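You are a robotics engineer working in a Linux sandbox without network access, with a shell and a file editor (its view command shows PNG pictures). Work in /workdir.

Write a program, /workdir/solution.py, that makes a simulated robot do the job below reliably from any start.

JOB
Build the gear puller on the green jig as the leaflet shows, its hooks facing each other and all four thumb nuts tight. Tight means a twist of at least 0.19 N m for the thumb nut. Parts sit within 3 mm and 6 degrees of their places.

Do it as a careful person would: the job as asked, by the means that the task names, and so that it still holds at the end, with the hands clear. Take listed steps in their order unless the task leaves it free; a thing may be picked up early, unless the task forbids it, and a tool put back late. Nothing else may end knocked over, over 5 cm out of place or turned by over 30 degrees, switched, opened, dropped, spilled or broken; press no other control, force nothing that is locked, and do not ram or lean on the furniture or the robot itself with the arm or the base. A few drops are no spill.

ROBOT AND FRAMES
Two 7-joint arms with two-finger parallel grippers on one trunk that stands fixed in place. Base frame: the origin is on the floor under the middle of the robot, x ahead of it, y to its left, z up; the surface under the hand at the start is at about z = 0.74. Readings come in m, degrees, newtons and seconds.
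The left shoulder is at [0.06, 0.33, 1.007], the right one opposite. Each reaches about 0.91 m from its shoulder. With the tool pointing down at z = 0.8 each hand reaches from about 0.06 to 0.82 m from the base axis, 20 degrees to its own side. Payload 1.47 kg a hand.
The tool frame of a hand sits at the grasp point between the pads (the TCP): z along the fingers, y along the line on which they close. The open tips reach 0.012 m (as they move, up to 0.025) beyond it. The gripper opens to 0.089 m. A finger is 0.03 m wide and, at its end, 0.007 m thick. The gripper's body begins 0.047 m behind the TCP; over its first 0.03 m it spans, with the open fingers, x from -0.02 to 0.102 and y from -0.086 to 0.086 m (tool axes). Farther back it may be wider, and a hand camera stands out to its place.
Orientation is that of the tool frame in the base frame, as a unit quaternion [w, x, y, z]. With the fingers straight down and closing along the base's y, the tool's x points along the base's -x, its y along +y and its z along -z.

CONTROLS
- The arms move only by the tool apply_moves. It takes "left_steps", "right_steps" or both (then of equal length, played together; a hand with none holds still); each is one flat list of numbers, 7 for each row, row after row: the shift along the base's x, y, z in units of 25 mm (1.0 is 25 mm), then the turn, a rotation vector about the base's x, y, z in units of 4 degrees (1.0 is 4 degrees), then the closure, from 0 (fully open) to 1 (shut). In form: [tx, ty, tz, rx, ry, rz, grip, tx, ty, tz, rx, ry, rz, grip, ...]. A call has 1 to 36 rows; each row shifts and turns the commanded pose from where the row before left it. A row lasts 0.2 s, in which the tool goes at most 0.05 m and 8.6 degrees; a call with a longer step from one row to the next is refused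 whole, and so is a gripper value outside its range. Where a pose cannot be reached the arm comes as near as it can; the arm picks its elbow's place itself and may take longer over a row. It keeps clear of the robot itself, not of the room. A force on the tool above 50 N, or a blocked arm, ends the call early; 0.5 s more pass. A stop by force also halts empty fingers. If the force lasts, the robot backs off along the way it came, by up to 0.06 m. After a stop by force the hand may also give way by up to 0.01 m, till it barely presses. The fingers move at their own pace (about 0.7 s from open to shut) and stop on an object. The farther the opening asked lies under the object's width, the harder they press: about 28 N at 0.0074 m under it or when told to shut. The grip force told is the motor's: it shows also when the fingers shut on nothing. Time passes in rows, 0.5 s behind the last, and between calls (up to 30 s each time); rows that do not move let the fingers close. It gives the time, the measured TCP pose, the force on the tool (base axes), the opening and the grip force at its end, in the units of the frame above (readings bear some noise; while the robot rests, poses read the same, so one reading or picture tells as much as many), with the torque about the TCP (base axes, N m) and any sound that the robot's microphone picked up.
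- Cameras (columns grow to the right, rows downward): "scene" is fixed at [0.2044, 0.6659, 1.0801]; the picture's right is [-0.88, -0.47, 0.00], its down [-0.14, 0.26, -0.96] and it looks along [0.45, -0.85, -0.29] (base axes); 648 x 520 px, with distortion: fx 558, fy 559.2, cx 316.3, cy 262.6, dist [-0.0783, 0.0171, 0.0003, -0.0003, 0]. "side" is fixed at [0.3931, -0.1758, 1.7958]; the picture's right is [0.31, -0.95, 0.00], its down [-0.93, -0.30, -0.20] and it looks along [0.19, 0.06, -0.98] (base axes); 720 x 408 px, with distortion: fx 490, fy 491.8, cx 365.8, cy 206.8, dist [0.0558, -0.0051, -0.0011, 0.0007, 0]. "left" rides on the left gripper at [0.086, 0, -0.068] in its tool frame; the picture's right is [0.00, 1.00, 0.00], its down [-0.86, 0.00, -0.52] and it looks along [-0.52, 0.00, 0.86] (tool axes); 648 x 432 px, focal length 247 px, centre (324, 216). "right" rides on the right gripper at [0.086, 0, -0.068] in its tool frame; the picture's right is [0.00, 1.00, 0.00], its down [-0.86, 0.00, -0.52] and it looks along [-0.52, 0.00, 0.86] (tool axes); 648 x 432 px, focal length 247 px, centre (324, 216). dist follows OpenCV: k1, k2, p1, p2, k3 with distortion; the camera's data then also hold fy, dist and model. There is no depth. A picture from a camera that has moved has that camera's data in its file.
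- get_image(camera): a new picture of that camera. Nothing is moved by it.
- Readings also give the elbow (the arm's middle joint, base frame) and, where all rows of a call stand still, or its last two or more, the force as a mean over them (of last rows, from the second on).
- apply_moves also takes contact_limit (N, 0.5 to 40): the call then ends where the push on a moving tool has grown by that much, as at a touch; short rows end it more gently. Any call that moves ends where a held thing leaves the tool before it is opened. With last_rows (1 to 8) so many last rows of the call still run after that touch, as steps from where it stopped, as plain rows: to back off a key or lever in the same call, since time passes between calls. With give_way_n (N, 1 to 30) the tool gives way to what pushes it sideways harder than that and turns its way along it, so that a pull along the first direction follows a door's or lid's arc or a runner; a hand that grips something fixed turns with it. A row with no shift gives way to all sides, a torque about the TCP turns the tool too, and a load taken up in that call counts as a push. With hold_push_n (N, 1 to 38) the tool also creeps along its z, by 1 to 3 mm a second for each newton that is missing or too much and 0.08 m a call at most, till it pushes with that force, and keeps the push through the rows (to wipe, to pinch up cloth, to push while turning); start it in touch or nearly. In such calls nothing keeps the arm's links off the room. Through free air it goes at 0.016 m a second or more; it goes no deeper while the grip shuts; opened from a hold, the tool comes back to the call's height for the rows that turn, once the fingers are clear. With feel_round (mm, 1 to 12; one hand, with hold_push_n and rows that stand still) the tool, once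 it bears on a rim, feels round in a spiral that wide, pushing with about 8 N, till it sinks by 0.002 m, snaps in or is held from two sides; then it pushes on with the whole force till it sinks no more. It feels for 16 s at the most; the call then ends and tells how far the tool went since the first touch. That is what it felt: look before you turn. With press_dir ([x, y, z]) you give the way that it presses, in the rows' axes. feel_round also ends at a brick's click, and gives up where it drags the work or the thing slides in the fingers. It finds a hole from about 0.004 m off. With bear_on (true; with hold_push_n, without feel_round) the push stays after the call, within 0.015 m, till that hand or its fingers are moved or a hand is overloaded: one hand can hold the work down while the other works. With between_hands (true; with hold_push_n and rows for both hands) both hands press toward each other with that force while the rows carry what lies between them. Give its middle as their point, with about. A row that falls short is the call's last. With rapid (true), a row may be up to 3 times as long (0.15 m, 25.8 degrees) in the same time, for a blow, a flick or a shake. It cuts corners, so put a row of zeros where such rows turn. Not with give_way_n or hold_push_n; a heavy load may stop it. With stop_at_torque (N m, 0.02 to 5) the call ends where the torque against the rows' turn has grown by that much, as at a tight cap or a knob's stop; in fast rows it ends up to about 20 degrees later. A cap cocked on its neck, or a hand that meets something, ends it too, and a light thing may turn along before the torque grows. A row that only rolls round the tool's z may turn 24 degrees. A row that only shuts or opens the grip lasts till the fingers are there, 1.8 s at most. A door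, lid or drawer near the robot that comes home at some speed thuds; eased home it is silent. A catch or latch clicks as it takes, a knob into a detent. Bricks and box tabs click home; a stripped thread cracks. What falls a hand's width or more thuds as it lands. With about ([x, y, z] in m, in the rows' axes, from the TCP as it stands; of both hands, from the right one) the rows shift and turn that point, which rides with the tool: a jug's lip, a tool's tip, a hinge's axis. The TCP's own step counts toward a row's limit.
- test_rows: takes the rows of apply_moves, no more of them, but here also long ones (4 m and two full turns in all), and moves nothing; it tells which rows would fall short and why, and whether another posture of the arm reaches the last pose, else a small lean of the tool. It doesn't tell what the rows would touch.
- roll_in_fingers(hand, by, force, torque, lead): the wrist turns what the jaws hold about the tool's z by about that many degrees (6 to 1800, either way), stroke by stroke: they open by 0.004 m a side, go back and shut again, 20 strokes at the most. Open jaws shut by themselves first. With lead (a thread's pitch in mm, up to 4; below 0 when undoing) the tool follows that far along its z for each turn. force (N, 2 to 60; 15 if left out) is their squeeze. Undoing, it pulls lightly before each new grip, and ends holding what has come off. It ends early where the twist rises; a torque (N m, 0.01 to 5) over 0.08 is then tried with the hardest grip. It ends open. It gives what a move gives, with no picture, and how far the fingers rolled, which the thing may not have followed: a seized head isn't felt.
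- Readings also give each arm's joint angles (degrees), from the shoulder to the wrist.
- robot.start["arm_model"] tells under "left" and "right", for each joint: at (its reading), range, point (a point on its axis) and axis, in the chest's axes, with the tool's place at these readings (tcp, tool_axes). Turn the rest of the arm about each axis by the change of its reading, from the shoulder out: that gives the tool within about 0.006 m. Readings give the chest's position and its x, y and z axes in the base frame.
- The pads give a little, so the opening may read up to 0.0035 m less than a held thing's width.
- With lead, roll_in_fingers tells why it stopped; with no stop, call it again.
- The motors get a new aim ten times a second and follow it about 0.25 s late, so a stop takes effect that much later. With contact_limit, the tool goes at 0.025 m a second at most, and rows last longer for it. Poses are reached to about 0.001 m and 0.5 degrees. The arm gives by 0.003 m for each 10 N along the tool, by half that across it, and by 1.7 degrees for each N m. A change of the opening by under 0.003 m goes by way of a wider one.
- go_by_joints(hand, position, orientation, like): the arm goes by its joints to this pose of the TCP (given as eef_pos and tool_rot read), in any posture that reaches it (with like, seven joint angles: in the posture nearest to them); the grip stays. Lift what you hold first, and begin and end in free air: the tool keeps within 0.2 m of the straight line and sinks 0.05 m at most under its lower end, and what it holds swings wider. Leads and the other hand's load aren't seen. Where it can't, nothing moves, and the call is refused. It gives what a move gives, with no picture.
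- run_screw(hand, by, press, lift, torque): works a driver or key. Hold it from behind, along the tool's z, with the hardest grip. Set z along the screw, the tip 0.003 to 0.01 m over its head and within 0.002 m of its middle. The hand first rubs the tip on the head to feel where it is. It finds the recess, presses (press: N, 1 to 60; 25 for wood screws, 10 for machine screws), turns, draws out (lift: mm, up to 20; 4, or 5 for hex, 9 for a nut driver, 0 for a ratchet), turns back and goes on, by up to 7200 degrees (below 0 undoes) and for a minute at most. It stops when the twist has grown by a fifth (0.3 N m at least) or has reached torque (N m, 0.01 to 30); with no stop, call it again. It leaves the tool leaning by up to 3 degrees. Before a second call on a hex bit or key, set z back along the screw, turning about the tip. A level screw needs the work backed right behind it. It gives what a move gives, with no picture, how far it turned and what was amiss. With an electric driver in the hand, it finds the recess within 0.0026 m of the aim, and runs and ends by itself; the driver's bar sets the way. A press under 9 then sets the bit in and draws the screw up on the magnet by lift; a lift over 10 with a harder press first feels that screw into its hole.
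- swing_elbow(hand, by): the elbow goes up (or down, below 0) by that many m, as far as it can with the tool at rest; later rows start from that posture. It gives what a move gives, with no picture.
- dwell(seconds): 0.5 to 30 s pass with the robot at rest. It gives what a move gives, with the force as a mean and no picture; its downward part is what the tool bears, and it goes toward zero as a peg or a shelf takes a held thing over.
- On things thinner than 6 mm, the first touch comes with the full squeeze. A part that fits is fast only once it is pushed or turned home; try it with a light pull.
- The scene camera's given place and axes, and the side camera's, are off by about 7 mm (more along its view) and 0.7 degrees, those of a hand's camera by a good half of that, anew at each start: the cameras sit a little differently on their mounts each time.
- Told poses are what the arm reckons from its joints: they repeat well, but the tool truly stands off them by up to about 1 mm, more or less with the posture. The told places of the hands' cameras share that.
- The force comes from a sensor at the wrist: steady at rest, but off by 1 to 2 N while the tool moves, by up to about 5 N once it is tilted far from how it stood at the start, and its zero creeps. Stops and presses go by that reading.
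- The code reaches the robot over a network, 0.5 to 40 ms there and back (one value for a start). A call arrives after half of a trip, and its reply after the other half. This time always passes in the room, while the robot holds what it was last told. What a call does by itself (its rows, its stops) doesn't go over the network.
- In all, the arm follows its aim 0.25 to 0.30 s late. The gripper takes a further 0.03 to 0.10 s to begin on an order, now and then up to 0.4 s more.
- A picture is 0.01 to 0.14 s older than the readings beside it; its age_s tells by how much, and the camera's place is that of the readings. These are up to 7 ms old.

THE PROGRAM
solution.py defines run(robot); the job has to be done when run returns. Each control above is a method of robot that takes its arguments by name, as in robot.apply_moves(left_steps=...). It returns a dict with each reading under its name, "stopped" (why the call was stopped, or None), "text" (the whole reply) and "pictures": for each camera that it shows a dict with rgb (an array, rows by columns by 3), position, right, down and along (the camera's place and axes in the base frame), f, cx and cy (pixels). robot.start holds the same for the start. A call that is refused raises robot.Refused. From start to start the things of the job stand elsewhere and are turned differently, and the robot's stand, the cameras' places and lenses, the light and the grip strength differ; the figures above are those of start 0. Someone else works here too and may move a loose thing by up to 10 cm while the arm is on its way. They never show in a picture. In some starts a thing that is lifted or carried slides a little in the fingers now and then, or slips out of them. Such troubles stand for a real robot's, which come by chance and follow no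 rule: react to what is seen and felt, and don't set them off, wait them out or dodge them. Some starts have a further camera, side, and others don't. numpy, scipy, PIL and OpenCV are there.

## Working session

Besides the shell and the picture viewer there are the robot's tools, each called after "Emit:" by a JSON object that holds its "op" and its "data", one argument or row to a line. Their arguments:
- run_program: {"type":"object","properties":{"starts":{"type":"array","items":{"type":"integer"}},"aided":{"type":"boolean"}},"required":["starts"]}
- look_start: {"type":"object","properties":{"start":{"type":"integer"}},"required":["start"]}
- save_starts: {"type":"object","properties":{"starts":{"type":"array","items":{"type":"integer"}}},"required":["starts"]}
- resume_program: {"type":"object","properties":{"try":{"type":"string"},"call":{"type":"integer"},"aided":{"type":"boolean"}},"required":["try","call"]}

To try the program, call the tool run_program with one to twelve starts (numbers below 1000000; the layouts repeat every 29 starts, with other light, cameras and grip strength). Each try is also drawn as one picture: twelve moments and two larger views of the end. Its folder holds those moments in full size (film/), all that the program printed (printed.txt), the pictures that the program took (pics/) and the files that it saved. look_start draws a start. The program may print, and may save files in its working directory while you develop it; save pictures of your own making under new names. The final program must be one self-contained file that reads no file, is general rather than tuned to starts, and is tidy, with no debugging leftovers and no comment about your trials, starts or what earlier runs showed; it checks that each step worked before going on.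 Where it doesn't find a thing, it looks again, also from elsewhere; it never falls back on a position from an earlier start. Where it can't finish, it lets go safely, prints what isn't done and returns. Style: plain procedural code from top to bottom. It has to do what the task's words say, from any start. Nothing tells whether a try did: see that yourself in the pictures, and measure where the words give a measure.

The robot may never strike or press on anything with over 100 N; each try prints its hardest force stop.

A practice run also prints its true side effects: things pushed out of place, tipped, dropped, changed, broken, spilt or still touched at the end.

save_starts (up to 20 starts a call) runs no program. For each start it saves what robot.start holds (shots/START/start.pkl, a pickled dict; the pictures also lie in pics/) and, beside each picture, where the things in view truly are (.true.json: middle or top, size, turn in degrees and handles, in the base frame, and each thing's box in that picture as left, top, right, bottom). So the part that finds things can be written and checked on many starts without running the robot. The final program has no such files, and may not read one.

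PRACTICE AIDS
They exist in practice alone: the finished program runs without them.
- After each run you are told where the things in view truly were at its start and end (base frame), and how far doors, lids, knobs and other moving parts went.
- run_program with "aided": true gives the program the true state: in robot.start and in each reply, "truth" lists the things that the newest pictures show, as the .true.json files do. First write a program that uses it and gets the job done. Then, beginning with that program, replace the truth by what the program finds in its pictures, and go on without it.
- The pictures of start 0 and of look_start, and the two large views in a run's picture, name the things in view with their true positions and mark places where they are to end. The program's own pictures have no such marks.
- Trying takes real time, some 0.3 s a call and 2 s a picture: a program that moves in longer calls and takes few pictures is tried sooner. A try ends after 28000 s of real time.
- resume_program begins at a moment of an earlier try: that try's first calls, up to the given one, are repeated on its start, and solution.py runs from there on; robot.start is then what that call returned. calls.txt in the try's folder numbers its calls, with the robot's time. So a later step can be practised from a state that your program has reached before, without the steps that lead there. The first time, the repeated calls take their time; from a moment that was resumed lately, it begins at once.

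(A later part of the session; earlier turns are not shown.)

```bash
cd /workdir && cat src/i_seat.py src/z_debug.py build.py off.py logv.sh look.py
```

```text
# ---------------------------------------------------------------- seating parts on the jig

def refit_jig(job, picture, hold):
    """Fits the jig and what is seated on it anew, as this hand sees it from here."""
    jig = job["jig"]["pose"]
    things = [job["jig"]] + job["seated"]
    covers = [(SHAPES[thing["kind"]], picture["view"] @ thing["pose"]) for thing in things]
    in_hand = [picture["fingers"], (SHAPES[hold["part"]["kind"]], inverse(picture["mount"]) @ hold["held"])]

    def change(values):
        return jig @ flat(values[0], values[1], 0, values[2]) @ inverse(jig)

    terms = [(picture, SHAPES[thing["kind"]], lambda v, at=thing["pose"]: picture["view"] @ change(v) @ at,
              in_hand + covers[:number] + covers[number + 1:]) for number, thing in enumerate(things)]
    values, found, _ = fit(terms, (2 * MM, 2 * MM, 0.5))
    for thing in things:
        thing["pose"] = change(values) @ thing["pose"]
    log(job, "jig", found, show(job["jig"]["pose"]), view=[(t["kind"], t["pose"]) for t in things])  #DBG


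def sink(job, hold, tool, allowed):
    """Lowers a held part onto its seat, feeling round for the way in if it stops high. Gives how high it stays."""
    hand = hold["hand"]
    high = lower(job, hand, raised(tool, -0.004), 0.0015, 4) - 0.004
    log(job, "down", (tool_of(job, hand) - tool)[:3, 3] / MM)  #DBG
    if allowed < high < 0.0045 and is_held(job, hold):
        high = lower(job, hand, raised(tool, -0.004), 0.001, 8) - 0.004
        log(job, "pushed", (tool_of(job, hand) - tool)[:3, 3] / MM)  #DBG
    if high > allowed and is_held(job, hold):
        take_picture(job, hand)  #DBG
        send(job, hand, [job["aim"][hand]] * 3, hold_push_n=8, feel_round=3, press_dir=[0, 0, -1])
        log(job, "FELT", [l for l in job["reading"]["text"].split("\n") if not l.startswith(("left_", "right_", "chest", "truth"))])  #DBG
        job["aim"][hand] = tool_of(job, hand)
        lift(job, hand, 0.002)
        high = lower(job, hand, raised(job["aim"][hand], (tool - job["aim"][hand])[2, 3] - 0.004), 0.0015, 4) - 0.004
        log(job, "down", (tool_of(job, hand) - tool)[:3, 3] / MM)  #DBG
    return high


def seat_part(job, hold, seat, depth):
    """Puts a held part on its seat and lets go. Gives whether it sank home; if not, it is still held or has been lost."""
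    hand, part = hold["hand"], hold["part"]
    allowed = 0.0087 if part["kind"] == "nut" else 0.002
    for _ in range(4):
        cost, place, opening = best_seating(relief(job, everything(job)), hand, part["kind"], job["jig"]["pose"] @ seat,
                                            hold["held"], hold["width"])
        on_jig = inverse(job["jig"]["pose"]) @ place
        log(job, "SEAT", part["kind"], cost, show(place @ inverse(hold["held"])))  #DBG
        if cost == np.inf or not carry(job, hold, raised(place @ inverse(hold["held"]), depth + 0.009)):
            return False
        picture = take_picture(job, hand)
        if has_slid(job, picture, hold):
            continue
        refit_jig(job, picture, hold)
        tool = job["jig"]["pose"] @ on_jig @ inverse(hold["held"])
        send(job, hand, [raised(tool, depth + rise) for rise in (0.007, 0.005, 0.003)])
        high = sink(job, hold, tool, allowed) if is_held(job, hold) else np.inf
        if not is_held(job, hold):
            return False
        if high < max(allowed, depth - 0.006):
            part["pose"] = job["jig"]["pose"] @ on_jig
            if part["kind"] == "nut" and not screw_down(job, hold, high):
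                return False
            let_go(job, hand, opening)
            job["seated"].append(part)
            picture = take_picture(job, hand)
            place, found = fit_resting([picture], part["kind"], part["pose"], others=neighbours(job, part))
            log(job, "seated", part["kind"], high / MM, found, show(inverse(part["pose"]) @ place), view=(part["kind"], place))  #DBG
            return True
        lift(job, hand, depth + 0.009 - high)
        if part["kind"] == "bolt":
            hold["held"] = hold["held"] @ flat(0, 0, 0, 20)
    return False


# ---------------------------------------------------------------- screwing the nuts down

NUT_GAP = 0.031
TIGHT, FIRM, RESISTING = 0.21, 0.3, 0.08


def stroke_for(job, hold):
    """The longest clockwise stroke about a nut that the arm has room for: the tool's pose at its start, and its angle."""
    hand, axis = hold["hand"], hold["part"]["pose"][:3, 3]
    maps, tool, room = relief(job, everything(job)), hold["part"]["pose"] @ inverse(hold["held"]), {1: 0, -1: 0}
    for sense in room:
        while room[sense] < 330 and tool_cost(maps, hand, swung(tool, axis, sense * (room[sense] + 6)), gripper_points(NUT_GAP)) < np.inf:
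            room[sense] += 6
    return {"hand": hand, "axis": axis, "start": swung(tool, axis, room[1]), "angle": room[1] + room[-1],
            "pace": 24 if tool[2, 2] < -0.998 else 8}


def twist(job, stroke, end, pace, lead=0.0, **options):
    """Turns the tool about the nut to an angle of its stroke, sinking by lead a turn. Gives whether a torque stopped it."""
    def angle_now():
        return (azimuth(stroke["start"][:, 0]) - azimuth(job["aim"][stroke["hand"]][:, 0]) + 15) % 360 - 15

    begin = angle_now()
    angles = np.linspace(begin, end, int(abs(end - begin) / pace) + 2)[1:]
    poses = [raised(swung(stroke["start"], stroke["axis"], -angle), max(stroke["high"] - lead * (angle - begin) / 360, -MM))
             for angle in angles]
    stopped = send(job, stroke["hand"], poses, rapid=pace > 8, **options)
    stroke["high"] -= lead * (angle_now() - begin) / 360
    return "torque" in (stopped or "")


def regrip(job, stroke, back_to):
    """Opens, turns back and grips the nut again. Gives the twist that the new grip itself puts on it."""
    hand = stroke["hand"]
    work_fingers(job, hand, NUT_GAP)
    twist(job, stroke, back_to, stroke["pace"])
    free = job["reading"][hand + "_moment"][2]
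    work_fingers(job, hand, 0)
    return job["reading"][hand + "_moment"][2] - free


def screw_down(job, hold, high):
    """Runs a nut down from the bolt's tip and tightens it. Gives whether it stayed on; notes if it isn't felt to be tight."""
    stroke, nut = {**stroke_for(job, hold), "high": high}, hold["part"]
    log(job, "STROKE", stroke["angle"], stroke["pace"])  #DBG
    nut["tight"] = False
    for _ in range(60):
        resists = twist(job, stroke, stroke["angle"], stroke["pace"], THREAD_PITCH * MM, stop_at_torque=RESISTING)
        if not is_held(job, hold):
            return False
        log(job, "stroke", resists, stroke["high"] / MM, nut_truth(job, stroke))  #DBG
        if (resists and stroke["high"] < 0.003) or stroke["high"] < -0.005:
            break
        regrip(job, stroke, 0)
    end = min(stroke["angle"], 150)
    for number, goal in enumerate((TIGHT, FIRM, FIRM, TIGHT, FIRM, TIGHT)):
        if number < 3 or not nut["tight"]:
            preload = regrip(job, stroke, max(end - 48, 0))
            nut["tight"] |= twist(job, stroke, end, 3, stop_at_torque=round(goal - min(preload, 0.1), 3))
            log(job, "tighten", goal, preload, "torque" in (job["reading"]["stopped"] or ""), nut_truth(job, stroke))  #DBG
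    return True


# ---------------------------------------------------------------- the job

def leaflet_steps():
    """The leaflet's steps in order: the kind of part, its seat on the jig, and how deep it sinks to get there."""
    def seat(point, side, z, yaw=0.0):
        return flat(point[0] * MM, side * point[1] * MM, z * MM, yaw)

    def straps(z):
        return [("strap", seat((FAR_POCKET + NEAR_POCKET) / 2, side, z, side * azimuth(FAR_POCKET - NEAR_POCKET)), (tips - z) * MM)
                for side in (1, -1)]

    tips, stack = BOLT_LENGTH - BOLT_HEAD, 2 * STRAP_THICK + LEG_THICK
    pockets = list(product((FAR_POCKET, NEAR_POCKET), (1, -1)))
    return ([("bolt", seat(point, side, -BOLT_HEAD, 30), BOLT_HEAD * MM) for point, side in pockets]
            + straps(0)
            + [("yoke", seat(FAR_POCKET, 0, STRAP_THICK), (tips - STRAP_THICK) * MM)]
            + [(hand + " leg", seat(NEAR_POCKET, side, STRAP_THICK, -1.8 * side), (tips - STRAP_THICK) * MM) for hand, side in SIDE.items()]
            + straps(STRAP_THICK + LEG_THICK)
            + [("nut", seat(point, side, stack), (tips - stack) * MM) for point, side in pockets])


def next_plan(job, kind, seat):
    """How to fetch a part of this kind, or None. One that has fallen over or onto the jig comes first."""
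    parts = [part for part in job["loose"] if upright(part["kind"]) == kind]
    astray = [[part] for part in parts if part["kind"] != kind or part["pose"][2, 3] == JIG_TOP]
    for group in astray + [[part for part in parts if part["kind"] == kind]]:
        plan = plan_fetch(job, group, seat) if group else {"cost": np.inf}
        if plan["cost"] < np.inf:
            return plan
    return None


def do_step(job, kind, seat, depth):
    """Fetches a part and seats it, with as many tries as are sensible. Gives whether it is seated."""
    for _ in range(12):
        place = job["jig"]["pose"] @ seat
        plan = next_plan(job, kind, place)
        if not plan and lacking(job, kind):
            look_for(job, kind)
            plan = next_plan(job, kind, place)
        if not plan:
            return False
        hold = pick(job, plan)
        if not hold:
            continue
        part = hold["part"]
        if plan["direct"] and part["kind"] in SET_UP:
            part["kind"], change = SET_UP[part["kind"]]
            hold["held"] = hold["held"] @ flat(0, 0, 0, plan["grasp"]["side"]) @ change
        elif plan["direct"] and seat_part(job, hold, seat, depth):
            return True
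        if not (is_held(job, hold) and put_down(job, hold, place)):
            log(job, "LOST", kind)  #DBG
            where = job["aim"][hold["hand"]][:2, 3]
            let_go(job, hold["hand"], hold["width"] + 0.008, 0.02)
            look_for(job, kind, where)
    return False


def clear_hands(job):
    """Sets down whatever is still held, and takes both hands away."""
    for hand in HANDS:
        job["aim"][hand] = tool_of(job, hand)
        if job["grip"][hand] == 1 and opening_of(job, hand) > 3 * MM:
            lower(job, hand, raised(job["aim"][hand], TABLE - job["aim"][hand][2, 3]), 0.003, 4)
            let_go(job, hand, opening_of(job, hand) + 0.008)
        park(job, hand)


def run(robot):
    job = {"robot": robot, "reading": robot.start, "grip": dict.fromkeys(HANDS, 0.0), "mount": dict.fromkeys(HANDS, MOUNT),
           "leaflet": flat(2, 0, TABLE), "fixtures": [], "seated": [], "loose": [], "mistakes": []}
    job["aim"] = {hand: tool_of(job, hand) for hand in HANDS}
    steps = leaflet_steps()
    try:
        if take_stock(job):
            while steps and do_step(job, *steps[0]):
                steps.pop(0)
    except (robot.Refused, RuntimeError) as trouble:
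        print("Stopped early:", trouble)
    clear_hands(job)
    loose_nuts = sum(not part.get("tight", True) for part in job["seated"])
    if steps:
        print("Not done: these parts aren't in place:", ", ".join(step[0] for step in steps))
    if loose_nuts:
        print("Not done: the full twist wasn't felt on", loose_nuts, "of the nuts.")


import pickle  #DBG
def fmt(v):  #DBG
    if isinstance(v, (float, np.floating)): return "%.3g" % v  #DBG
    if isinstance(v, np.ndarray): return "[" + " ".join("%.2f" % x if abs(x) < 1 else "%.1f" % x for x in v.ravel()) + "]"  #DBG
    return str(v)  #DBG
def show(T):  #DBG
    z = T[:3, 2] * (1 if T[2, 2] > 0 else -1)  #DBG
    return "(%.1f %.1f %.1f y%.1f t%.1f,%.1f)" % (*T[:3, 3] / MM, azimuth(T[:, 0]), *np.degrees(np.arcsin(z[:2])))  #DBG
def log(job, *words, view=None):  #DBG
    line = "%6.1f #%d " % (job["reading"].get("clock", 0), job.get("shots", 0) - 1) + " ".join(map(fmt, words))  #DBG
    open("log.txt", "a").write(line + "\n")  #DBG
    if view is not None: pickle.dump(("view", job["shots"] - 1, line, view), open("meta.pkl", "ab"))  #DBG
def log_reply(job, hand, what):  #DBG
    r = job["reading"]  #DBG
    extra = {k: v for k, v in r.items() if not k.startswith(("left_", "right_", "chest")) and k not in ("text", "pictures", "clock", "stopped", "truth") and "joints allow" not in k}  #DBG
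    log(job, "   .", hand[0], what, show(tool_of(job, hand)), "F", np.array(r[hand + "_force"]), "M", np.array(r[hand + "_moment"]), "op %.1f" % (r[hand + "_opening"] / MM), r[hand + "_finger_force"], (r["stopped"] or "")[:60], [k for k in extra if "stopped in" not in k] and extra or "", held_truth(job, hand))  #DBG
def log_picture(job, hand, picture):  #DBG
    job["shots"] = job.get("shots", 0) + 1  #DBG
    pickle.dump(("picture", job["shots"] - 1, hand, {k: picture[k] for k in ("tool", "opening", "mount", "f", "centre")}, job["truth"]), open("meta.pkl", "ab"))  #DBG
def nut_truth(job, stroke):  #DBG
    T = job["reading"].get("truth") or []  #DBG
    return [(t["name"][-4:], t["yaw"], t["centre"][2]) for t in T if length(np.array(t["centre"][:2]) - stroke["axis"][:2]) < .005]  #DBG
def held_truth(job, hand):  #DBG
    T = job["reading"].get("truth") or []; tool = tool_of(job, hand)  #DBG
    T = [t for t in T if length(np.array(t["centre"]) - apply(tool, (0, 0, .025))) < .05 and t["name"].split()[-1] in ("bolt", "nut", "strap", "yoke", "leg")]  #DBG
    if job["grip"][hand] < 1 or not T: return ""  #DBG
    t = min(T, key=lambda t: length(np.array(t["centre"]) - apply(tool, (0, 0, .025))))  #DBG
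    return "HT %s %.1f %.1f %.1f %d %.0f" % (t["name"].split()[-1], *apply(inverse(tool), t["centre"]) / MM, t["tilt"], wrapped(t["yaw"] - azimuth(tool[:, 0])))  #DBG
import glob, sys
text=''.join(open(f).read() for f in sorted(glob.glob('/workdir/src/*.py')))
if 'final' in sys.argv:
    text='\n'.join(l for l in text.split('\n') if not l.endswith('#DBG')).rstrip('\n')+'\n'
open('/workdir/solution.py','w').write(text); compile(text,'solution.py','exec'); print(len(text.split('\n')),'lines')
import glob, pickle, time, json, sys
for f in sorted(glob.glob('/workdir/src/*.py')): exec(compile(open(f).read(),f,'exec'))
from view import load, sheet
from layouts import things
np.set_printoptions(precision=2,suppress=True,linewidth=170)
def oldpic(f):
    p=load(f); eef=np.eye(4); eef[:3,:3]=p['R']; eef[:3,3]=p['tcp']
    return dict(rgb=p['rgb'],smooth=cv2.GaussianBlur(p['rgb'].astype(np.float32),(0,0),0.6),f=247.1,centre=np.array([p['cx'],p['cy']])-.5,tool=eef,opening=p['opening'],truth=p['truth'],hand=p['hand'])
def oldsurvey(s):
    out=[]
    for h in ('left','right'):
        P=[oldpic('runs/005_start%d/sv_%s%d.pkl'%(s,h,i)) for i in range(6)]
        m,f=camera_mount(P)
        for p in P: set_mount(p,m)
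        out+=P
    return out
def overlay(pic,items,c=None,w=648,h=432,k=2,g=.7):
    "items: (shape, frame in camera, blockers)"
    u,v=(324,216) if c is None else c
    M=np.array([[k,0,-(u-w/2)*k],[0,k,-(v-h/2)*k]])
    im=cv2.warpAffine((255*(pic['rgb']/255.)**g).astype(np.uint8),M,(int(w*k),int(h*k)),flags=cv2.INTER_CUBIC)
    for shape,frame,bl in items:
        sh=visible_edges(pic,shape,frame,bl)
        for q in to_pixels(pic,apply(frame,shape['points'][sh]))*k+M[:,2]:
            cv2.circle(im,(int(q[0]*16),int(q[1]*16)),14,(255,0,255),-1,cv2.LINE_AA,4)
    return im
NAMES={'puller bolt':'bolt','thumb nut':'nut','link strap':'strap','red puller yoke':'yoke'}
def true_parts(T):
    out=[]
    for t in T:
        k=NAMES.get(t['name']); x,y,_=t['centre']; z=t['foot_top_z'][0]
        if t['name']=='puller leg':
            hook=1 if t['tilt']<90 else -1
            out.append(('right leg' if hook>0 else 'left leg',flat(x,y,z,t['yaw']+90*hook)@flat(.0437,-.005*hook,0)))
        elif k: out.append((k,flat(x,y,z,t['yaw']+(90 if k=='yoke' else 0))))
    return out
def load_run(name):
    "pictures (list) and views (list of (index, line, items))"
    d='runs/'+name+'/'; files=[f for f in sorted(glob.glob(d+'pics/*.png'),key=lambda f:int(f.split('/')[-1].split('_')[0])) if not f.split('/')[-1].startswith('000')]
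    metas,views=[],[]
    with open(d+'meta.pkl','rb') as f:
        while True:
            try: r=pickle.load(f)
            except EOFError: break
            if r[0]=='picture': metas.append(r)
            else: views.append((r[1],r[2],r[3] if isinstance(r[3],list) else [r[3]]))
    last={m[2]:m[3]['mount'] for m in metas}
    def get(i):
        _,_,hand,p,truth=metas[i]; p=dict(p); rgb=cv2.imread(files[i])[...,::-1].copy()
        p.update(rgb=rgb,smooth=cv2.GaussianBlur(rgb.astype(np.float32),(0,0),.6),truth=truth,hand=hand)
        set_mount(p,last[hand] if p['mount'] is MOUNT or np.allclose(p['mount'],MOUNT) else p['mount']); return p
    get.count=len(metas)
    for h in last:
        if np.allclose(last[h],MOUNT): last[h]=camera_mount([get(i) for i in range(min(12,len(metas))) if metas[i][2]==h])[0]
    return get,views
def tile(p,items,text,size=300,span=None,g=.7):
    fr=[(SHAPES[k],p['view']@T,[p['fingers']]) for k,T in items]
    if fr:
        c=np.vstack([to_pixels(p,apply(f,s['corners'])) for s,f,_ in fr]).clip((0,0),(648,432)); w=span or max(70,(c.max(0)-c.min(0)).max()*1.25); c=(c.max(0)+c.min(0))/2
    else: c=np.array([324,240]); w=span or 260
    im=overlay(p,fr,c,w,w,size/w,g); im=cv2.resize(im,(size,size))
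    cv2.putText(im,text,(2,14),0,.5,(0,0,0),3); cv2.putText(im,text,(2,14),0,.5,(255,255,0),1); return im
#!/bin/bash
# logv.sh RUN from to [all]
awk -v a=$2 -v b=$3 '/^ *[0-9]+\.[0-9] #/ && $1>=a && $1<=b' runs/$1/log.txt | { [ -z "$4" ] && grep -v '    \. ' || cat; } | sed 's/ t-\?0.0,-\?0.0//g' | cut -c1-${W:-200}
# look.py RUN ids... : tiles with logged overlays ; rN = raw crop; fN = full picture
exec(open('off.py').read())
get,views=load_run(sys.argv[1]); ims=[]; size=320
for a in sys.argv[2:]:
    if a[0]=='f': ims.append(cv2.putText((255*(get(int(a[1:]))['rgb']/255.)**.75).astype(np.uint8),a,(2,14),0,.5,(255,0,0),1)); continue
    if a[0]=='r': ims.append(tile(get(int(a[1:])),[],a,size,170)); continue
    lo,hi=(list(map(int,a.split('-')))*2)[:2] if '-' not in a else map(int,a.split('-'))
    for i,line,items in views:
        if lo<=i<=hi: ims.append(tile(get(i),items,' '.join(line.split()[1:5])[:30],size))
sheet(ims,min(len(ims),6 if ims[0].shape[1]<400 else 3),'m')
```

```bash
cd /workdir && cat src/c_fit.py src/d_find.py
```

```text
# ---------------------------------------------------------------- fitting shapes to the edges in pictures

def to_pixels(picture, points):
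    """Pixels of points that are given in the camera's frame."""
    return points[..., :2] / np.maximum(points[..., 2:], MM) * picture["f"] + picture["centre"]


def hidden(points, eye, solids, margin):
    """Which points have one of the solids, grown by the margin, between them and the eye."""
    out = np.zeros(len(points), bool)
    for solid in solids:
        room = margin - points @ solid[:, :3].T - solid[:, 3]
        rate = (eye - points) @ solid[:, :3].T
        share = room / np.where(np.abs(rate) < 1e-9, 1e-9, rate)
        enter = np.where(rate <= -1e-9, share, 0).max(axis=1, initial=0)
        leave = np.where(rate > -1e-9, share, 1).min(axis=1, initial=1)
        out |= enter < leave
    return out


def visible_edges(picture, shape, frame, blockers):
    """The edge points that show when the shape has this pose in the camera's frame."""
    eye = inverse(frame)[:3, 3]
    sight = unit(eye - shape["points"])
    first, second = (sight * shape["first"]).sum(axis=1), (sight * shape["second"]).sum(axis=1)
    sharp = (shape["first"] * shape["second"]).sum(axis=1) < 0.6
    outline = first * second < 0
    shown = np.flatnonzero(outline | (sharp & (first > 0) & (second > 0)))
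    shown = shown[~hidden(shape["points"][shown], eye, shape["solids"], -0.3 * MM)]
    seen = apply(frame, shape["points"][shown])
    pixels = to_pixels(picture, seen)
    keep = ((pixels > 3) & (pixels < np.array(picture["rgb"].shape[1::-1]) - 4)).all(axis=1)
    for other, place in blockers:
        back = inverse(place)
        keep[keep] = ~hidden(apply(back, seen[keep]), back[:3, 3], other["solids"], 0.8 * MM)
    return shown[keep]


def find_edges(picture, shape, frame, shown, span):
    """Looks across each shown edge point for steps in colour, up to span pixels off."""
    points = shape["points"][shown]
    pixels = to_pixels(picture, apply(frame, points))
    run = to_pixels(picture, apply(frame, points + MM * shape["along"][shown])) - pixels
    along = unit(run + 1e-9)
    across = along[:, ::-1] * [1, -1]
    offsets = np.arange(-span - 1.5, span + 1.6, 0.5)
    grid = pixels[:, None] + offsets[:, None] * across[:, None]
    colour = sum(cv2.remap(picture["smooth"], (grid + side * along[:, None]).astype(np.float32), None,
                           cv2.INTER_CUBIC, borderMode=cv2.BORDER_REPLICATE) for side in (-0.8, 0, 0.8)) / 3
    step = np.linalg.norm(colour[:, 2:] - colour[:, :-2], axis=2)
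    left, middle, right = step[:, :-2], step[:, 1:-1], step[:, 2:]
    peak = (middle > left) & (middle >= right)
    where = offsets[2:-2] + 0.25 * (right - left) / np.maximum(2 * middle - left - right, 1e-6)
    contrast = middle / (colour[:, 2:-2].mean(axis=2) + 40)
    strength = np.where(peak, contrast ** 2 / (contrast ** 2 + 0.1 ** 2), 0)
    weight = shape["weight"][shown] * np.minimum(np.linalg.norm(run, axis=1), 2.0)
    return pixels, across, np.where(peak, where, 0), strength, weight


def fit(terms, spread, spans=(4, 2, 1.5)):
    """Finds the values that lay shapes on their edges in pictures.

    A term is (picture, shape, function from the values to the pose in the camera's frame, blockers).
    The values start at zero and are expected within spread. Gives the values, the share of each
    term's edges that was found, and the values' standard errors.
    """
    spread = np.array(spread, float)
    values, nudges = np.zeros(len(spread)), np.diag(spread) * 0.01
    for span in spans:
        slopes, offers, strengths, weights, owners = [], [], [], [], []
        for number, (picture, shape, frame_of, blockers) in enumerate(terms):
            frame = frame_of(values)
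            shown = visible_edges(picture, shape, frame, blockers)
            if len(shown):
                pixels, across, where, strength, weight = find_edges(picture, shape, frame, shown, span)
                moved = [to_pixels(picture, apply(frame_of(values + n), shape["points"][shown])) for n in nudges]
                slopes.append(((np.array(moved) - pixels) * across).sum(axis=2).T * 100)
                offers.append(where), strengths.append(strength), weights.append(weight)
                owners.append(np.full(len(shown), number))
        if not slopes:
            return values, np.zeros(len(terms)), spread
        slope, offer, strength, weight, owner = map(np.concatenate, (slopes, offers, strengths, weights, owners))
        change, rows = np.zeros(len(spread)), np.arange(len(slope))
        for width in np.geomspace(span * 0.6, max(0.5, span * 0.25), 5):
            support = strength * np.exp(-0.5 * ((offer - (slope @ change)[:, None]) / width) ** 2)
            best = support.argmax(axis=1)
            trust = support[rows, best] * weight
            normal = slope.T @ (slope * trust[:, None]) + np.eye(len(spread)) * 2
            change = np.linalg.solve(normal, slope.T @ (offer[rows, best] * trust) - 2 * values / spread)
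        values = values + change * spread
    found = np.bincount(owner, trust, len(terms)) / np.maximum(np.bincount(owner, weight, len(terms)), 1e-6)
    return values, found, np.sqrt(2 * np.diag(np.linalg.inv(normal))) * spread


# ---------------------------------------------------------------- finding things in the hands' pictures

FINGER_LINES = [((15.48, 46.2, 9.95), (15.48, 50.3, 9.95), 6), ((15.48, 51.7, 8.45), (15.48, 51.7, -6), 16),
                ((7.48, 58.68, -9), (7.48, 58.68, -27), 20), ((12, 44.72, 10.89), (-11, 44.72, 10.89), 20),
                ((-14.86, 44.72, 6), (-14.86, 44.72, -22), 30), ((6.48, 66, -34.2), (6.48, 78, -46.19), 30)]
CELL = 1.5 * MM


def loop(outline):
    return np.vstack([outline, outline[:1]])


def leg_looks(hook):
    outline = np.vstack([arc(9.3, count=13, start=-90, span=180), [[-85, 5.3], [-92.2, 19.3], [-94.6, 19.0], [-96.6, -1.8],
                                                                   [-91.6, -5.4], [-85, -5.3]]])
    return {"origin": 0.044, "yaws": range(0, 360, 4), "skin": at_height(oblong(-70, -20, -2, 2), 16),
            "outlines": [(15.5, loop(shape * [1, hook] + [44, 0])) for shape in (outline, arc(4.8))]}


def spindle_outline(steps):
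    """The outline of a round thing on its side, from (x, radius) along it."""
    return loop(np.vstack([steps, np.array(steps[::-1]) * [1, -1]]))


# How each kind of thing looks from above: its outlines at their heights, its possible turns, points that bear its colour.
LOOKS = {
    "bolt": {"yaws": [0], "also": (0, 20, 40), "close": (0, 20, -20), "skin": at_height(arc(1.5, count=6), 38),
             "outlines": [(4, loop(arc(7))), (39, loop(arc(3.4)))]},
    "lying bolt": {"yaws": range(0, 360, 8), "skin": at_height(oblong(-10, 12, -2, 2), 8),
                   "outlines": [(5, spindle_outline([(-20, 7), (-14.7, 7), (-14.6, 4), (19, 4)]))]},
    "nut": {"yaws": [0], "skin": at_height(arc(8, count=12), 15),
            "outlines": [(15, loop(arc(radius))) for radius in (11.5, 4.2, 4.2)]},
    "upturned nut": {"yaws": [0], "skin": at_height(arc(6.5, count=12), 15),
                     "outlines": [(11, loop(arc(11.5))), (15, loop(arc(4.2))), (15, loop(arc(4.2)))]},
    "lying nut": {"yaws": range(0, 360, 10), "skin": at_height(oblong(-3, 3, -4, 4), 22),
                  "outlines": [(12, spindle_outline([(-9.5, 8.6), (-5.6, 8.6), (-5.5, 11.5), (5.5, 11.5)]))]},
    "strap": {"yaws": range(0, 180, 5), "skin": at_height(oblong(-15, 15, -4, 4), 4),
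              "outlines": [(3, loop(outline)) for outline in (STRAP_OUTLINE, arc(4.7, 27.5), arc(4.7, -27.5))]},
    "yoke": {"yaws": range(0, 180, 4), "also": (0, 180), "skin": at_height(oblong(-6, 6, -18, 18), 16),
             "outlines": [(15.5, loop(outline)) for outline in (YOKE_OUTLINE, arc(4.8, 0, 32), arc(4.8, 0, -32))]
             + [(8, np.array([[x * 15, y], [x * 55, y]])) for x in (1, -1) for y in (5.2, -5.2)]},
    "left leg": leg_looks(-1),
    "right leg": leg_looks(1),
    "jig": {"yaws": range(-42, 43, 3), "skin": at_height(arc(78, count=12), 0), "outlines": [(0, loop(oblong(-86, 86, -84, 84)))]},
}


def family(kind):
    return kind.split()[-1]


def finger_edges():
    """The outlines of the wide open fingers, as a shape."""
    points, along = [], []
    for start, end, count in FINGER_LINES:
        for mirror in np.array([[1, 1, 1], [1, -1, 1]]):
            points += list(np.linspace(start * mirror, end * mirror, 2 * count + 1)[1::2])
            along += [unit((end * mirror - start * mirror))] * count
    facing = np.tile([1.0, 0, 0], (len(points), 1))
    return {"points": np.array(points) * MM, "along": np.array(along), "first": facing, "second": -facing,
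            "weight": np.ones(len(points)), "solids": []}


def camera_mount(pictures):
    """Where the camera sits on its hand, from the open fingers in its pictures."""
    stack = np.array([picture["smooth"] for picture in pictures])
    mount, edges = MOUNT, finger_edges()
    for blend, spans in ((stack.max(axis=0), (30, 24, 16, 10, 6, 4)), (stack.mean(axis=0), (3, 2, 1.5))):
        term = ({**pictures[0], "smooth": blend}, edges, lambda v: inverse(mount @ pose(v[:3], v[3:])), [])
        values, found, _ = fit([term], [6 * MM] * 3 + [0.5] * 3, spans)
        mount = mount @ pose(values[:3], values[3:])
    return mount, found[0]


def set_mount(picture, mount):
    """Gives a picture its camera's pose, and marks what the fingers cover."""
    pieces = finger_pieces(picture["opening"])
    clear = np.ones(picture["rgb"].shape[:2], np.float32)
    for piece in pieces:
        corners = np.clip(to_pixels(picture, apply(inverse(mount), piece * MM)), -9999, 9999)
        cv2.fillConvexPoly(clear, cv2.convexHull(corners.astype(np.int32)), 0)
    picture.update(mount=mount, view=inverse(picture["tool"] @ mount), fingers=(solid_shape(pieces), inverse(mount)),
                   clear=cv2.erode(clear, np.ones((7, 7)), borderValue=0))


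def grid(window):
    """The x and y of the cells in a window (x0, x1, y0, y1), rows along x."""
    return np.meshgrid(np.arange(window[0], window[1], CELL), np.arange(window[2], window[3], CELL), indexing="ij")


def from_above(picture, image, window, z):
    """An image in the picture's pixels, laid out on the window's cells at height z."""
    lens = np.array([[picture["f"], 0, picture["centre"][0]], [0, picture["f"], picture["centre"][1]], [0, 0, 1]])
    warp = lens @ picture["view"][:3] @ [[0, CELL, window[0]], [CELL, 0, window[2]], [0, 0, z], [0, 0, 1]]
    return cv2.warpPerspective(image, warp, grid(window)[0].shape[::-1], flags=cv2.INTER_LINEAR | cv2.WARP_INVERSE_MAP)


def slants(picture, window, z):
    """For each cell, how far it lies aside of the camera for each metre below it, as x + iy."""
    (x, y), eye = grid(window), inverse(picture["view"])[:3, 3]
    return ((x - eye[0] + 1j * (y - eye[1])) / (eye[2] - z) + 1e-9).astype(np.complex64)


def view_trust(picture, window, z):
    slant, along = slants(picture, window, z), picture["view"][2, :3]
    ahead = slant.real * along[0] + slant.imag * along[1] > along[2]
    return from_above(picture, picture["clear"], window, z) * ahead / (1 + np.abs(slant) ** 4)


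def edges_of(image, rows_first, contrast):
    """Edges as complex numbers: the size is the strength, the angle twice the direction."""
    down, right = cv2.Scharr(image, -1, 0, 1) / 16, cv2.Scharr(image, -1, 1, 0) / 16
    edge = ((down + 1j * right if rows_first else right + 1j * down) ** 2).mean(axis=2)
    return -edge / (np.abs(edge) + contrast ** 2)


def edge_field(pictures, window, z):
    """The edges that lie at height z, as all the pictures show them together."""
    total, weight = 0, 0.1
    for picture in pictures:
        trust = view_trust(picture, window, z)
        total += trust * edges_of(from_above(picture, np.log(picture["smooth"] + 25), window, z), True, 0.15)
        weight += trust
    return total / weight


def shank_field(pictures, window, floor):
    """How well the two sides of an upright bolt show over each cell."""
    total, weight = 0, 0.1
    for picture in pictures:
        plumb, (v, u) = to_pixels(picture, -picture["view"][:3, 2]), np.indices(picture["clear"].shape)
        ray = np.exp(-2j * np.arctan2(v - plumb[1], u - plumb[0]))
        upright = (edges_of(np.log(picture["smooth"] + 25), False, 0.1) * ray).real.astype(np.float32)
        sides = sum(from_above(picture, upright, window, floor + z * MM) for z in range(8, 37, 4)) / 8
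        slant, (rows, columns) = slants(picture, window, floor), np.indices(sides.shape, np.float32)
        aside = 1j * slant / np.abs(slant) * np.float32(MM / CELL)
        left, right = (cv2.remap(sides, columns + off * aside.imag, rows + off * aside.real, cv2.INTER_LINEAR) for off in (4, -4))
        trust = view_trust(picture, window, floor + 20 * MM) / (1 + (0.2 / np.maximum(np.abs(slant), 0.01)) ** 2)
        total += trust * (np.minimum(left, right) / 2 + (left + right) / 4)
        weight += trust
    return total / weight


def match_outlines(fields, outlines, yaws):
    """Slides outlines, given as (height, points in mm), over the edge fields. Gives the best score and yaw per cell."""
    rows, columns = fields[outlines[0][0]].shape
    size = [fft.next_fast_len(cells + 150) for cells in (rows, columns)]
    spectra = {z: fft.fft2(field, size) for z, field in fields.items()}
    scores = []
    for yaw in yaws:
        patterns, count = {z: np.zeros(size, np.complex64) for z in fields}, 0
        for z, outline in outlines:
            corners = (outline @ [1, 1j]) * np.exp(1j * np.radians(yaw)) * MM / CELL
            way = np.r_[0, np.abs(np.diff(corners)).cumsum()]
            points = np.interp(np.linspace(0, way[-1], int(3 * way[-1]) + 2), way, corners)
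            middles, steps = (points[1:] + points[:-1]) / 2, np.diff(points)
            cells = middles.real.round().astype(int), middles.imag.round().astype(int)
            np.add.at(patterns[z], cells, (steps / abs(steps)) ** 2)
            count += len(steps)
        total = sum(spectra[z] * fft.fft2(patterns[z]).conj() for z in fields)
        scores.append(fft.ifft2(total).real[:rows, :columns] / count)
    return np.max(scores, axis=0), np.array(yaws)[np.argmax(scores, axis=0)]


def peaks(score, yaw, window, count, apart):
    """The best matches as (score, x, y, yaw), at least the given distance apart."""
    score, out = score.copy(), []
    for _ in range(count):
        row, column = np.unravel_index(score.argmax(), score.shape)
        out.append((score[row, column], window[0] + row * CELL, window[2] + column * CELL, yaw[row, column]))
        cv2.circle(score, (int(column), int(row)), int(apart / CELL), -1, -1)
    return out


def best_views(pictures, point, count=4):
    """The pictures that show this point, the nearest first."""
    views = []
    for picture in pictures:
        seen = apply(picture["view"], point)
        u, v = to_pixels(picture, seen).astype(int)
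        if 0 <= v < len(picture["clear"]) and 0 <= u < len(picture["clear"].T) and picture["clear"][v, u]:
            views.append((length(seen), len(views), picture))
    return [picture for _, _, picture in sorted(views)[:count]]


def fit_resting(pictures, kind, place, spans=(4, 2, 1.5), others=()):
    """Slides and turns a thing about the upright until it lies on its edges. Gives its pose and the share found."""
    middle = apply(place, SHAPES[kind]["corners"].mean(axis=0))

    def moved(values):
        return shifted(swung(place, middle, values[2]), (values[0], values[1], 0))

    terms = [(picture, SHAPES[kind], lambda v, view=picture["view"]: view @ moved(v),
              [picture["fingers"]] + [(shape, picture["view"] @ frame) for shape, frame in others])
             for picture in pictures]
    values, found, _ = fit(terms, [4 * MM, 4 * MM, 15 if kind == "bolt" else 5], spans)
    return moved(values), found.mean() if len(found) else 0.0


def colour_fits(picture, kind, place):
    """Whether a thing is brass, red, green or steel, as its kind should be. The table's colour counts as white."""
    pixels = to_pixels(picture, apply(picture["view"] @ place, LOOKS[kind]["skin"] * MM)).astype(np.float32)[None]
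    colours = cv2.remap(picture["smooth"], pixels, None, cv2.INTER_LINEAR, borderMode=cv2.BORDER_REPLICATE)[0]
    red, green, blue = (np.median(colours, axis=0) + 3) / (np.median(picture["smooth"][:200:8, ::8], axis=(0, 1)) + 3)
    steel = blue > 0.6 * red
    return {"nut": not steel and green > 0.55 * red, "yoke": green < 0.6 * red, "jig": green > red,
            "leg": steel and red + green + blue < 2.4}.get(family(kind), steel)


def search(pictures, window, kind, floor, count):
    """Looks for a kind of thing on a floor. Gives what may be one, with a score."""
    looks = LOOKS[kind]
    fields = {z: edge_field(pictures, window, floor + z * MM) for z in {z for z, _ in looks["outlines"]}}
    score, yaw = match_outlines(fields, looks["outlines"], looks["yaws"])
    if kind == "bolt":
        score = np.sqrt(np.maximum(score, 0) * np.maximum(shank_field(pictures, window, floor), 0)) * 1.7
    out = []
    for match, x, y, angle in peaks(score, yaw, window, count, 15 * MM):
        views = best_views(pictures, (x, y, floor + 0.01))
        if views and match > 0.15:
            starts = [flat(x, y, floor, angle + more) @ flat(looks.get("origin", 0), 0, 0) for more in looks.get("also", [0])]
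            place, _ = max((fit_resting(views, kind, start) for start in starts), key=lambda item: item[1])
            found = np.mean([fit_resting([view], kind, place, (3, 1.5))[1] for view in views])
            if any(colour_fits(view, kind, place) for view in views):
                out.append({"kind": kind, "pose": place, "score": np.cbrt(match * found ** 2)})
    return out


def leaflet_foot(pictures, jig):
    """The pose of the leaflet's foot: the long straight edge on the table behind the jig."""
    window = (jig[0, 3] + 0.14, jig[0, 3] + 0.36, jig[1, 3] - 0.42, jig[1, 3] + 0.42)
    line = np.array([[0, -LEAFLET_WIDTH / 2], [0, LEAFLET_WIDTH / 2]]) / MM
    score, yaws = match_outlines({0: edge_field(pictures, window, TABLE)}, [(0, line)], np.arange(-12, 12.1, 0.5))
    _, x, y, yaw = peaks(score, yaws, window, 1, CELL)[0]
    return flat(x, y, TABLE, yaw)
```

```bash
cd /workdir && cat plansim.py layouts.py | head -80; cat ps2.txt | cut -c1-220 | head -70
```

```text
exec(open('off.py').read())
def log(*a,**k): pass
JIGS=pickle.load(open('jigs.pkl','rb'))
def fake(s):
    T=things(s); jig=flat(*JIGS[s],JIG_TOP)
    job={'aim':{h:parking(h) for h in HANDS},'jig':{'kind':'jig','pose':jig},'seated':[],'leaflet':flat(jig[0,3]+.245,jig[1,3],TABLE),'loose':[{'kind':k,'pose':p} for k,p in true_parts(T)]}
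    for t in T:
        if t['name']=='leaflet' and abs(t['centre'][1]-jig[1,3])<.2:
            job['leaflet']=flat(*t['centre'][:2],TABLE,t['yaw']+90)@flat(-.053,0,0); job['real']=1
    for f in glob.glob('runs/*_start*/log.txt'):
        if int(f.split('start')[1].split('/')[0])%29==s:
            for l in open(f):
                if 'leaflet (' in l:
                    w=l.split('leaflet (')[1].split(); job['leaflet']=flat(float(w[0])*MM,float(w[1])*MM,TABLE,float(w[3][1:].rstrip(')'))); job['real']=1; break
    st=np.array([p['pose'][:3,3] for p in job['loose'] if p['kind']=='strap'])
    job['fixtures']=[{'kind':'rest','pose':flat(*st.mean(0)[:2],TABLE,azimuth(np.linalg.svd(st-st.mean(0))[2][0]))}]
    return job
def tl(T): return '%d'%round(np.degrees(np.arccos(-T[2,2])))
def sim(s,job):
    out=[]; t0=time.time()
    for kind,seat,depth in leaflet_steps():
        txt=kind.split()[-1][0]; place0=job['jig']['pose']@seat
        for _ in range(6):
            plan=next_plan(job,kind,place0)
            if not plan:
                txt+='NOPLAN'
                for p in job['loose']:
                    if p['kind']==kind:
                        m=middle_of(p); txt+='[%s d%.3f az%.0f leaf%s]'%(show(p['pose']),min(length((m-SHOULDER[h])[:2]) for h in HANDS),azimuth(m-SHOULDER['left' if m[1]>0 else 'right']),fmt(apply(inverse(job['leaflet']),m)[:2]))
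                break
            part=plan['part']; g=plan['grasp']; forget(job,part)
            txt+='%s%s/%d'%(plan['hand'][0].upper(),tl(g['tool']),plan['cost'])
            job['aim']={h:parking(h) for h in HANDS}; job['aim'][plan['hand']]=part['pose']@g['tool']
            hold=dict(part=part,hand=plan['hand'],width=g['width'],held=inverse(g['tool']))
            if plan['direct'] and part['kind'] in SET_UP:
                part['kind'],ch=SET_UP[part['kind']]; hold['held']=hold['held']@flat(0,0,0,g['side'])@ch
            elif plan['direct']:
                part['pose']=best_seating(relief(job,everything(job)),plan['hand'],kind,place0,hold['held'],g['width'])[1]
                if kind=='nut': txt+='s%d'%stroke_for(job,hold)['angle']
                job['seated'].append(part); break
            place,_=plan_put_down(job,hold,place0); txt+='>'
            if place is None: txt+='NOSPOT'; break
            part['pose']=place; part['moves']=part.get('moves',0)+1; job['loose'].append(part)
        out.append(txt)
    print(s,'*' if 'real' in job else '','%.0fs'%(time.time()-t0),*out,flush=True)
if __name__=='__main__':
    for s in map(int,sys.argv[1:]): sim(s,fake(s))
import pickle, json, glob, numpy as np
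def things(s):
    T={}
    for f in glob.glob(f'shots/{s}/pics/*.true.json'):
        for t in json.load(open(f))['things']: T[(t['name'],tuple(t['centre']))]=t
    return list(T.values())
15  5s bL0/3 bL0/0 bR0/3 bR6/3 sL0/3 sL0/1 yL0/5 lR0/5 lL18/18 sL0/0 sL0/1 nL0/0s318 nL0/0s318 nL0/0s318 nNOPLAN
16  6s bL0/3 bL0/0 bL0/0 bL0/0 sL0/0 sL0/1 yL0/0 lL12/10 lL0/3 sL0/0 sL0/1 nR0/28>L0/3s318 nR0/3s318 nR0/1s318 nR6/27>R0/0s318
17  5s bL0/3 bL6/2 bR0/3 bR18/4 sL0/3 sL2/6 yL0/4 lR18/16 lR0/3 sL0/3 sL2/10 nL0/0s318 nR0/3s318 nR0/0s318 nR0/0s318
18  7s bR0/3 bR0/0 bR36/11 bL42/15 sL0/0 sL0/28>R2/7 yR0/0 lR0/2 lR0/32>R0/3 sL0/3 sL0/28>R2/7 nR0/0s318 nR0/0s318 nR0/0s318 nR0/31>R0/0s318
19  5s bL0/3 bL0/0 bL6/1 bR0/3 sL0/3 sL0/1 yL12/13 lL0/15 lNOPLAN sL0/0 sL0/1 nL0/0s318 nR0/3s318 nR0/0s318 nR0/0s318
20  5s bL0/3 bL0/0 bL0/0 bL0/0 sL0/0 sL0/1 yL0/1 lR0/5 lR0/2 sL0/3 sL0/1 nL0/0s318 nL0/2s318 nR0/3s318 nR0/4s318
21  5s bL0/3 bL0/0 bL0/0 bL24/6 sL0/0 sL0/1 yR0/7 lR0/2 lR7/46>R0/3 sL0/3 sNOPLAN nL0/0s318 nL0/2s318 nR0/3s318 nR0/14s318
22  5s bR0/3 bR0/0 bR0/0 bR0/0 sR0/1 sR0/0 yR0/1 lR0/2 lR0/4 sL0/3 sL0/1 nL0/0s318 nR0/3s318 nR0/0s318 nR0/0s318
23  6s bL0/3 bL0/0 bL0/1 bNOPLAN sL0/0 sL0/1 yL0/1 lL0/3 lR0/6 sL0/4 sL0/1 nL0/0s318 nL0/0s318 nL0/0s318 nL0/0s318
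24  6s bL0/3 bL6/1 bL0/0 bL0/0 sL0/0 sL0/1 yL0/5 lR0/5 lR0/3 sL0/3 sL0/1 nR0/3s318 nR0/0s318 nR0/0s318 nR12/32>R0/0s318
25  6s bR6/6 bR18/4 bL6/4 bL18/4 sL0/35>R2/10 sL0/28>R0/3 yL12/12 lR0/5 lR0/3 sL0/37>R4/12 sL8/40>R0/3 nR12/50s120 nR12/50s162 nR0/0s318 nR12/32>R0/0s318
26  7s bR0/3 bR0/0 bL0/3 bL24/6 sL0/1 sR0/3 yR0/5 lR0/2 lL0/5 sL0/1 sL0/29>R2/7 nR0/0s318 nR0/0s318 nR0/28>R0/0s318 nR18/33>R0/0s318
27  6s bL0/3 bL0/0 bR6/4 bR36/15 sL0/3 sL0/1 yL0/4 lR6/8 lR0/4 sL0/3 sL0/1 nL0/0s318 nL0/0s318 nL0/0s318 nL0/2s318
28  7s bL0/3 bL6/2 bR0/3 bL36/23 sL0/0 sL0/1 yL0/5 lR18/16 lR0/4 sL0/3 sL0/1 nL0/0s318 nR0/3s318 nR0/0s318 nR18/34>R0/0s318
```

```bash
cd /workdir && (python3 plansim.py $(seq 0 14) > ps1.txt 2>&1 &) ; python3 plansim.py $(seq 15 28) > ps2.txt 2>&1; sleep 10; cat ps1.txt ps2.txt | cut -c1-260
```

```text
0 * 5s bR0/3 bR0/0 bR0/0 bR0/0 sR0/1 sR0/0 yL24/52>R0/8 lR12/12 lR6/5 sR0/1 sL0/28>R0/3 nR0/0s318 nR0/0s318 nR0/0s318 nR0/0s318
1 * 7s bL0/3 bL0/0 bR0/3 bL24/9 sL0/0 sL0/1 yL0/5 lR0/5 lR18/17 sL0/4 sL16/39>L0/1 nR0/3s318 nR0/0s318 nR0/0s318 nR30/36>R0/0s318
2 * 7s bR0/3 bR0/0 bR0/0 bL42/29 sL0/1 sL0/1 yL0/4 lR0/5 lR0/3 sL0/4 sL0/2 nL0/0s318 nR0/3s318 nR0/0s318 nR12/32>R0/0s318
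3  6s bR0/3 bR0/0 bL0/3 bL30/10 sL0/1 sR0/4 yR18/11 lR0/2 lR0/2 sL0/4 sL0/29>R0/3 nR0/0s318 nR0/0s318 nR0/0s318 nR0/0s318
4  7s bR0/3 bR0/0 bR0/0 bR6/1 sR0/1 sL0/28>R0/4 yR0/2 lR0/2 lR0/2 sL0/3 sL0/28>R0/4 nR0/0s318 nR0/0s318 nR18/33>R0/0s318 nR18/33>R0/0s318
5  6s bL0/3 bL0/0 bL6/1 bL30/10 sL0/0 sL0/1 yL0/2 lR0/5 lR0/2 sR0/1 sL0/4 nR0/3s318 nR0/0s318 nR0/0s318 nR36/39>R0/0s318
6 * 6s bR0/3 bR0/0 bR0/0 bL18/7 sL2/6 sL0/28>R0/3 yR0/1 lR0/2 lR24/48>R0/3 sL2/10 sL24/54>R0/3 nR0/0s318 nR0/0s318 nR12/30>R0/0s318 nR24/35>R0/0s318
7  7s bL0/3 bL6/1 bR6/4 bR0/0 sL0/3 sL0/1 yL0/4 lR0/5 lR0/2 sL0/3 sL0/1 nL0/0s318 nL0/1s318 nL24/35>L0/0s318 nL30/37>L0/0s318
8 * 5s bR0/3 bR0/0 bR0/0 bR0/0 sL0/3 sL0/1 yL0/0 lR0/5 lR12/8 sL0/3 sL12/39>L0/1 nL0/0s318 nR0/3s318 nR0/0s318 nL0/3s318
9  7s bR0/3 bR0/0 bR0/0 bR24/6 sL0/3 sL0/1 yL0/0 lR0/16 lR0/3 sL0/3 sL0/2 nR0/3s318 nR0/0s318 nR0/27>R0/0s318 nR12/32>R0/0s318
10  5s bR0/3 bR0/0 bL0/3 bR18/8 sL0/3 sL0/1 yL0/5 lR0/5 lR0/3 sL0/3 sL0/1 nL0/0s318 nR0/3s318 nR0/0s318 nR0/0s318
11  6s bR0/3 bR0/0 bL0/3 bL36/11 sL0/0 sL0/1 yL0/0 lR0/5 lR0/2 sL0/3 sL0/1 nL0/0s318 nR0/3s318 nL0/11s318 nL18/37>L0/0s318
12 * 5s bL0/3 bL0/0 bL0/0 bL0/0 sL0/0 sL0/1 yL0/5 lR0/16 lR12/8 sL0/3 sL0/1 nL0/0s318 nR0/3s318 nR0/17s318 nR6/27>R0/0s318
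13  5s bR0/3 bR0/0 bR0/2 bR6/3 sR0/1 sL0/28>R0/3 yR0/0 lR12/9 lR0/2 sL0/6 sL24/44>R0/3 nR0/0s318 nR0/0s318 nR0/0s318 nR0/0s318
14  5s bL0/3 bL0/0 bL18/4 bL24/6 sL0/0 sL0/1 yL0/1 lR0/5 lR0/9 sL0/4 sL8/37>L0/1 nL0/0s318 nL0/1s318 nL0/0s318 nR0/3s318
15 * 6s bL0/3 bL0/0 bR0/3 bR6/1 sL0/3 sL0/1 yL0/5 lR0/5 lL12/16 sL0/0 sL0/1 nL0/0s318 nL0/0s318 nL0/0s318 nR36/52>R0/0s318
16  6s bL0/3 bL0/0 bL0/0 bL0/0 sL0/0 sL0/1 yL0/0 lL12/10 lL0/3 sL0/0 sL0/1 nR0/28>L0/3s318 nR0/3s318 nR0/1s318 nR6/27>R0/0s318
17  5s bL0/3 bL6/2 bR0/3 bR18/4 sL0/3 sL2/6 yL0/4 lR18/16 lR0/3 sL0/3 sL2/10 nL0/0s318 nR0/3s318 nR0/0s318 nR0/0s318
18 * 7s bR0/3 bR0/0 bR30/10 bL36/14 sL0/0 sL0/28>R2/7 yR0/0 lR0/2 lR0/32>R0/3 sL0/3 sL0/28>R2/7 nR0/0s318 nR0/0s318 nR0/0s318 nR6/29>R0/0s318
19 * 5s bL0/3 bL0/0 bL6/1 bR0/3 sL0/3 sL0/1 yL12/13 lL0/15 lR30/24 sL0/3 sL0/1 nL0/0s318 nR0/3s318 nR0/0s318 nR0/0s318
20  5s bL0/3 bL0/0 bL0/0 bL0/0 sL0/0 sL0/1 yL0/1 lR0/5 lR0/2 sL0/3 sL0/1 nL0/0s318 nL0/2s318 nR0/3s318 nR0/4s318
21 * 5s bL0/3 bL0/0 bL0/0 bL18/4 sL0/0 sL0/1 yR0/7 lR0/2 lR4/39>R0/2 sL0/3 sL24/52>L0/1 nL0/0s318 nL0/2s318 nR0/3s318 nR0/14s318
22 * 5s bR0/3 bR0/0 bR0/0 bR0/0 sR0/1 sR0/0 yR0/1 lR0/2 lR0/4 sL0/3 sL0/1 nL0/0s318 nR0/3s318 nR0/0s318 nR0/0s318
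23 * 6s bL0/3 bL0/0 bL6/1 bNOPLAN[(879.0 291.0 740.0 y-82.0 t0.0,0.0) d0.820 az-3 leaf[0.08 0.25]] sL0/0 sL0/1 yL0/1 lL0/3 lR0/6 sL0/4 sL0/1 nL0/0s318 nL0/0s318 nL0/0s318 nL0/0s318
24  6s bL0/3 bL6/1 bL0/0 bL0/0 sL0/0 sL0/1 yL0/5 lR0/5 lR0/3 sL0/3 sL0/1 nR0/3s318 nR0/0s318 nR0/0s318 nR12/32>R0/0s318
25 * 6s bR6/6 bR18/4 bL6/4 bL18/4 sL0/35>R2/10 sL0/28>R0/3 yL12/12 lR0/5 lR0/3 sL0/37>R4/12 sL8/40>R0/3 nR12/50s120 nR12/50s162 nR0/0s318 nR12/32>R0/0s318
26  7s bR0/3 bR0/0 bL0/3 bL24/6 sL0/1 sR0/3 yR0/5 lR0/2 lL0/5 sL0/1 sL0/29>R2/7 nR0/0s318 nR0/0s318 nR0/28>R0/0s318 nR18/33>R0/0s318
27  6s bL0/3 bL0/0 bR6/4 bR36/15 sL0/3 sL0/1 yL0/4 lR6/8 lR0/4 sL0/3 sL0/1 nL0/0s318 nL0/0s318 nL0/0s318 nL0/2s318
28 * 6s bL0/3 bL6/2 bR0/3 bL36/15 sL0/0 sL0/1 yL0/5 lR12/12 lR0/4 sL0/3 sL0/1 nL0/0s318 nR0/3s318 nR0/0s318 nR18/34>R0/0s318
```

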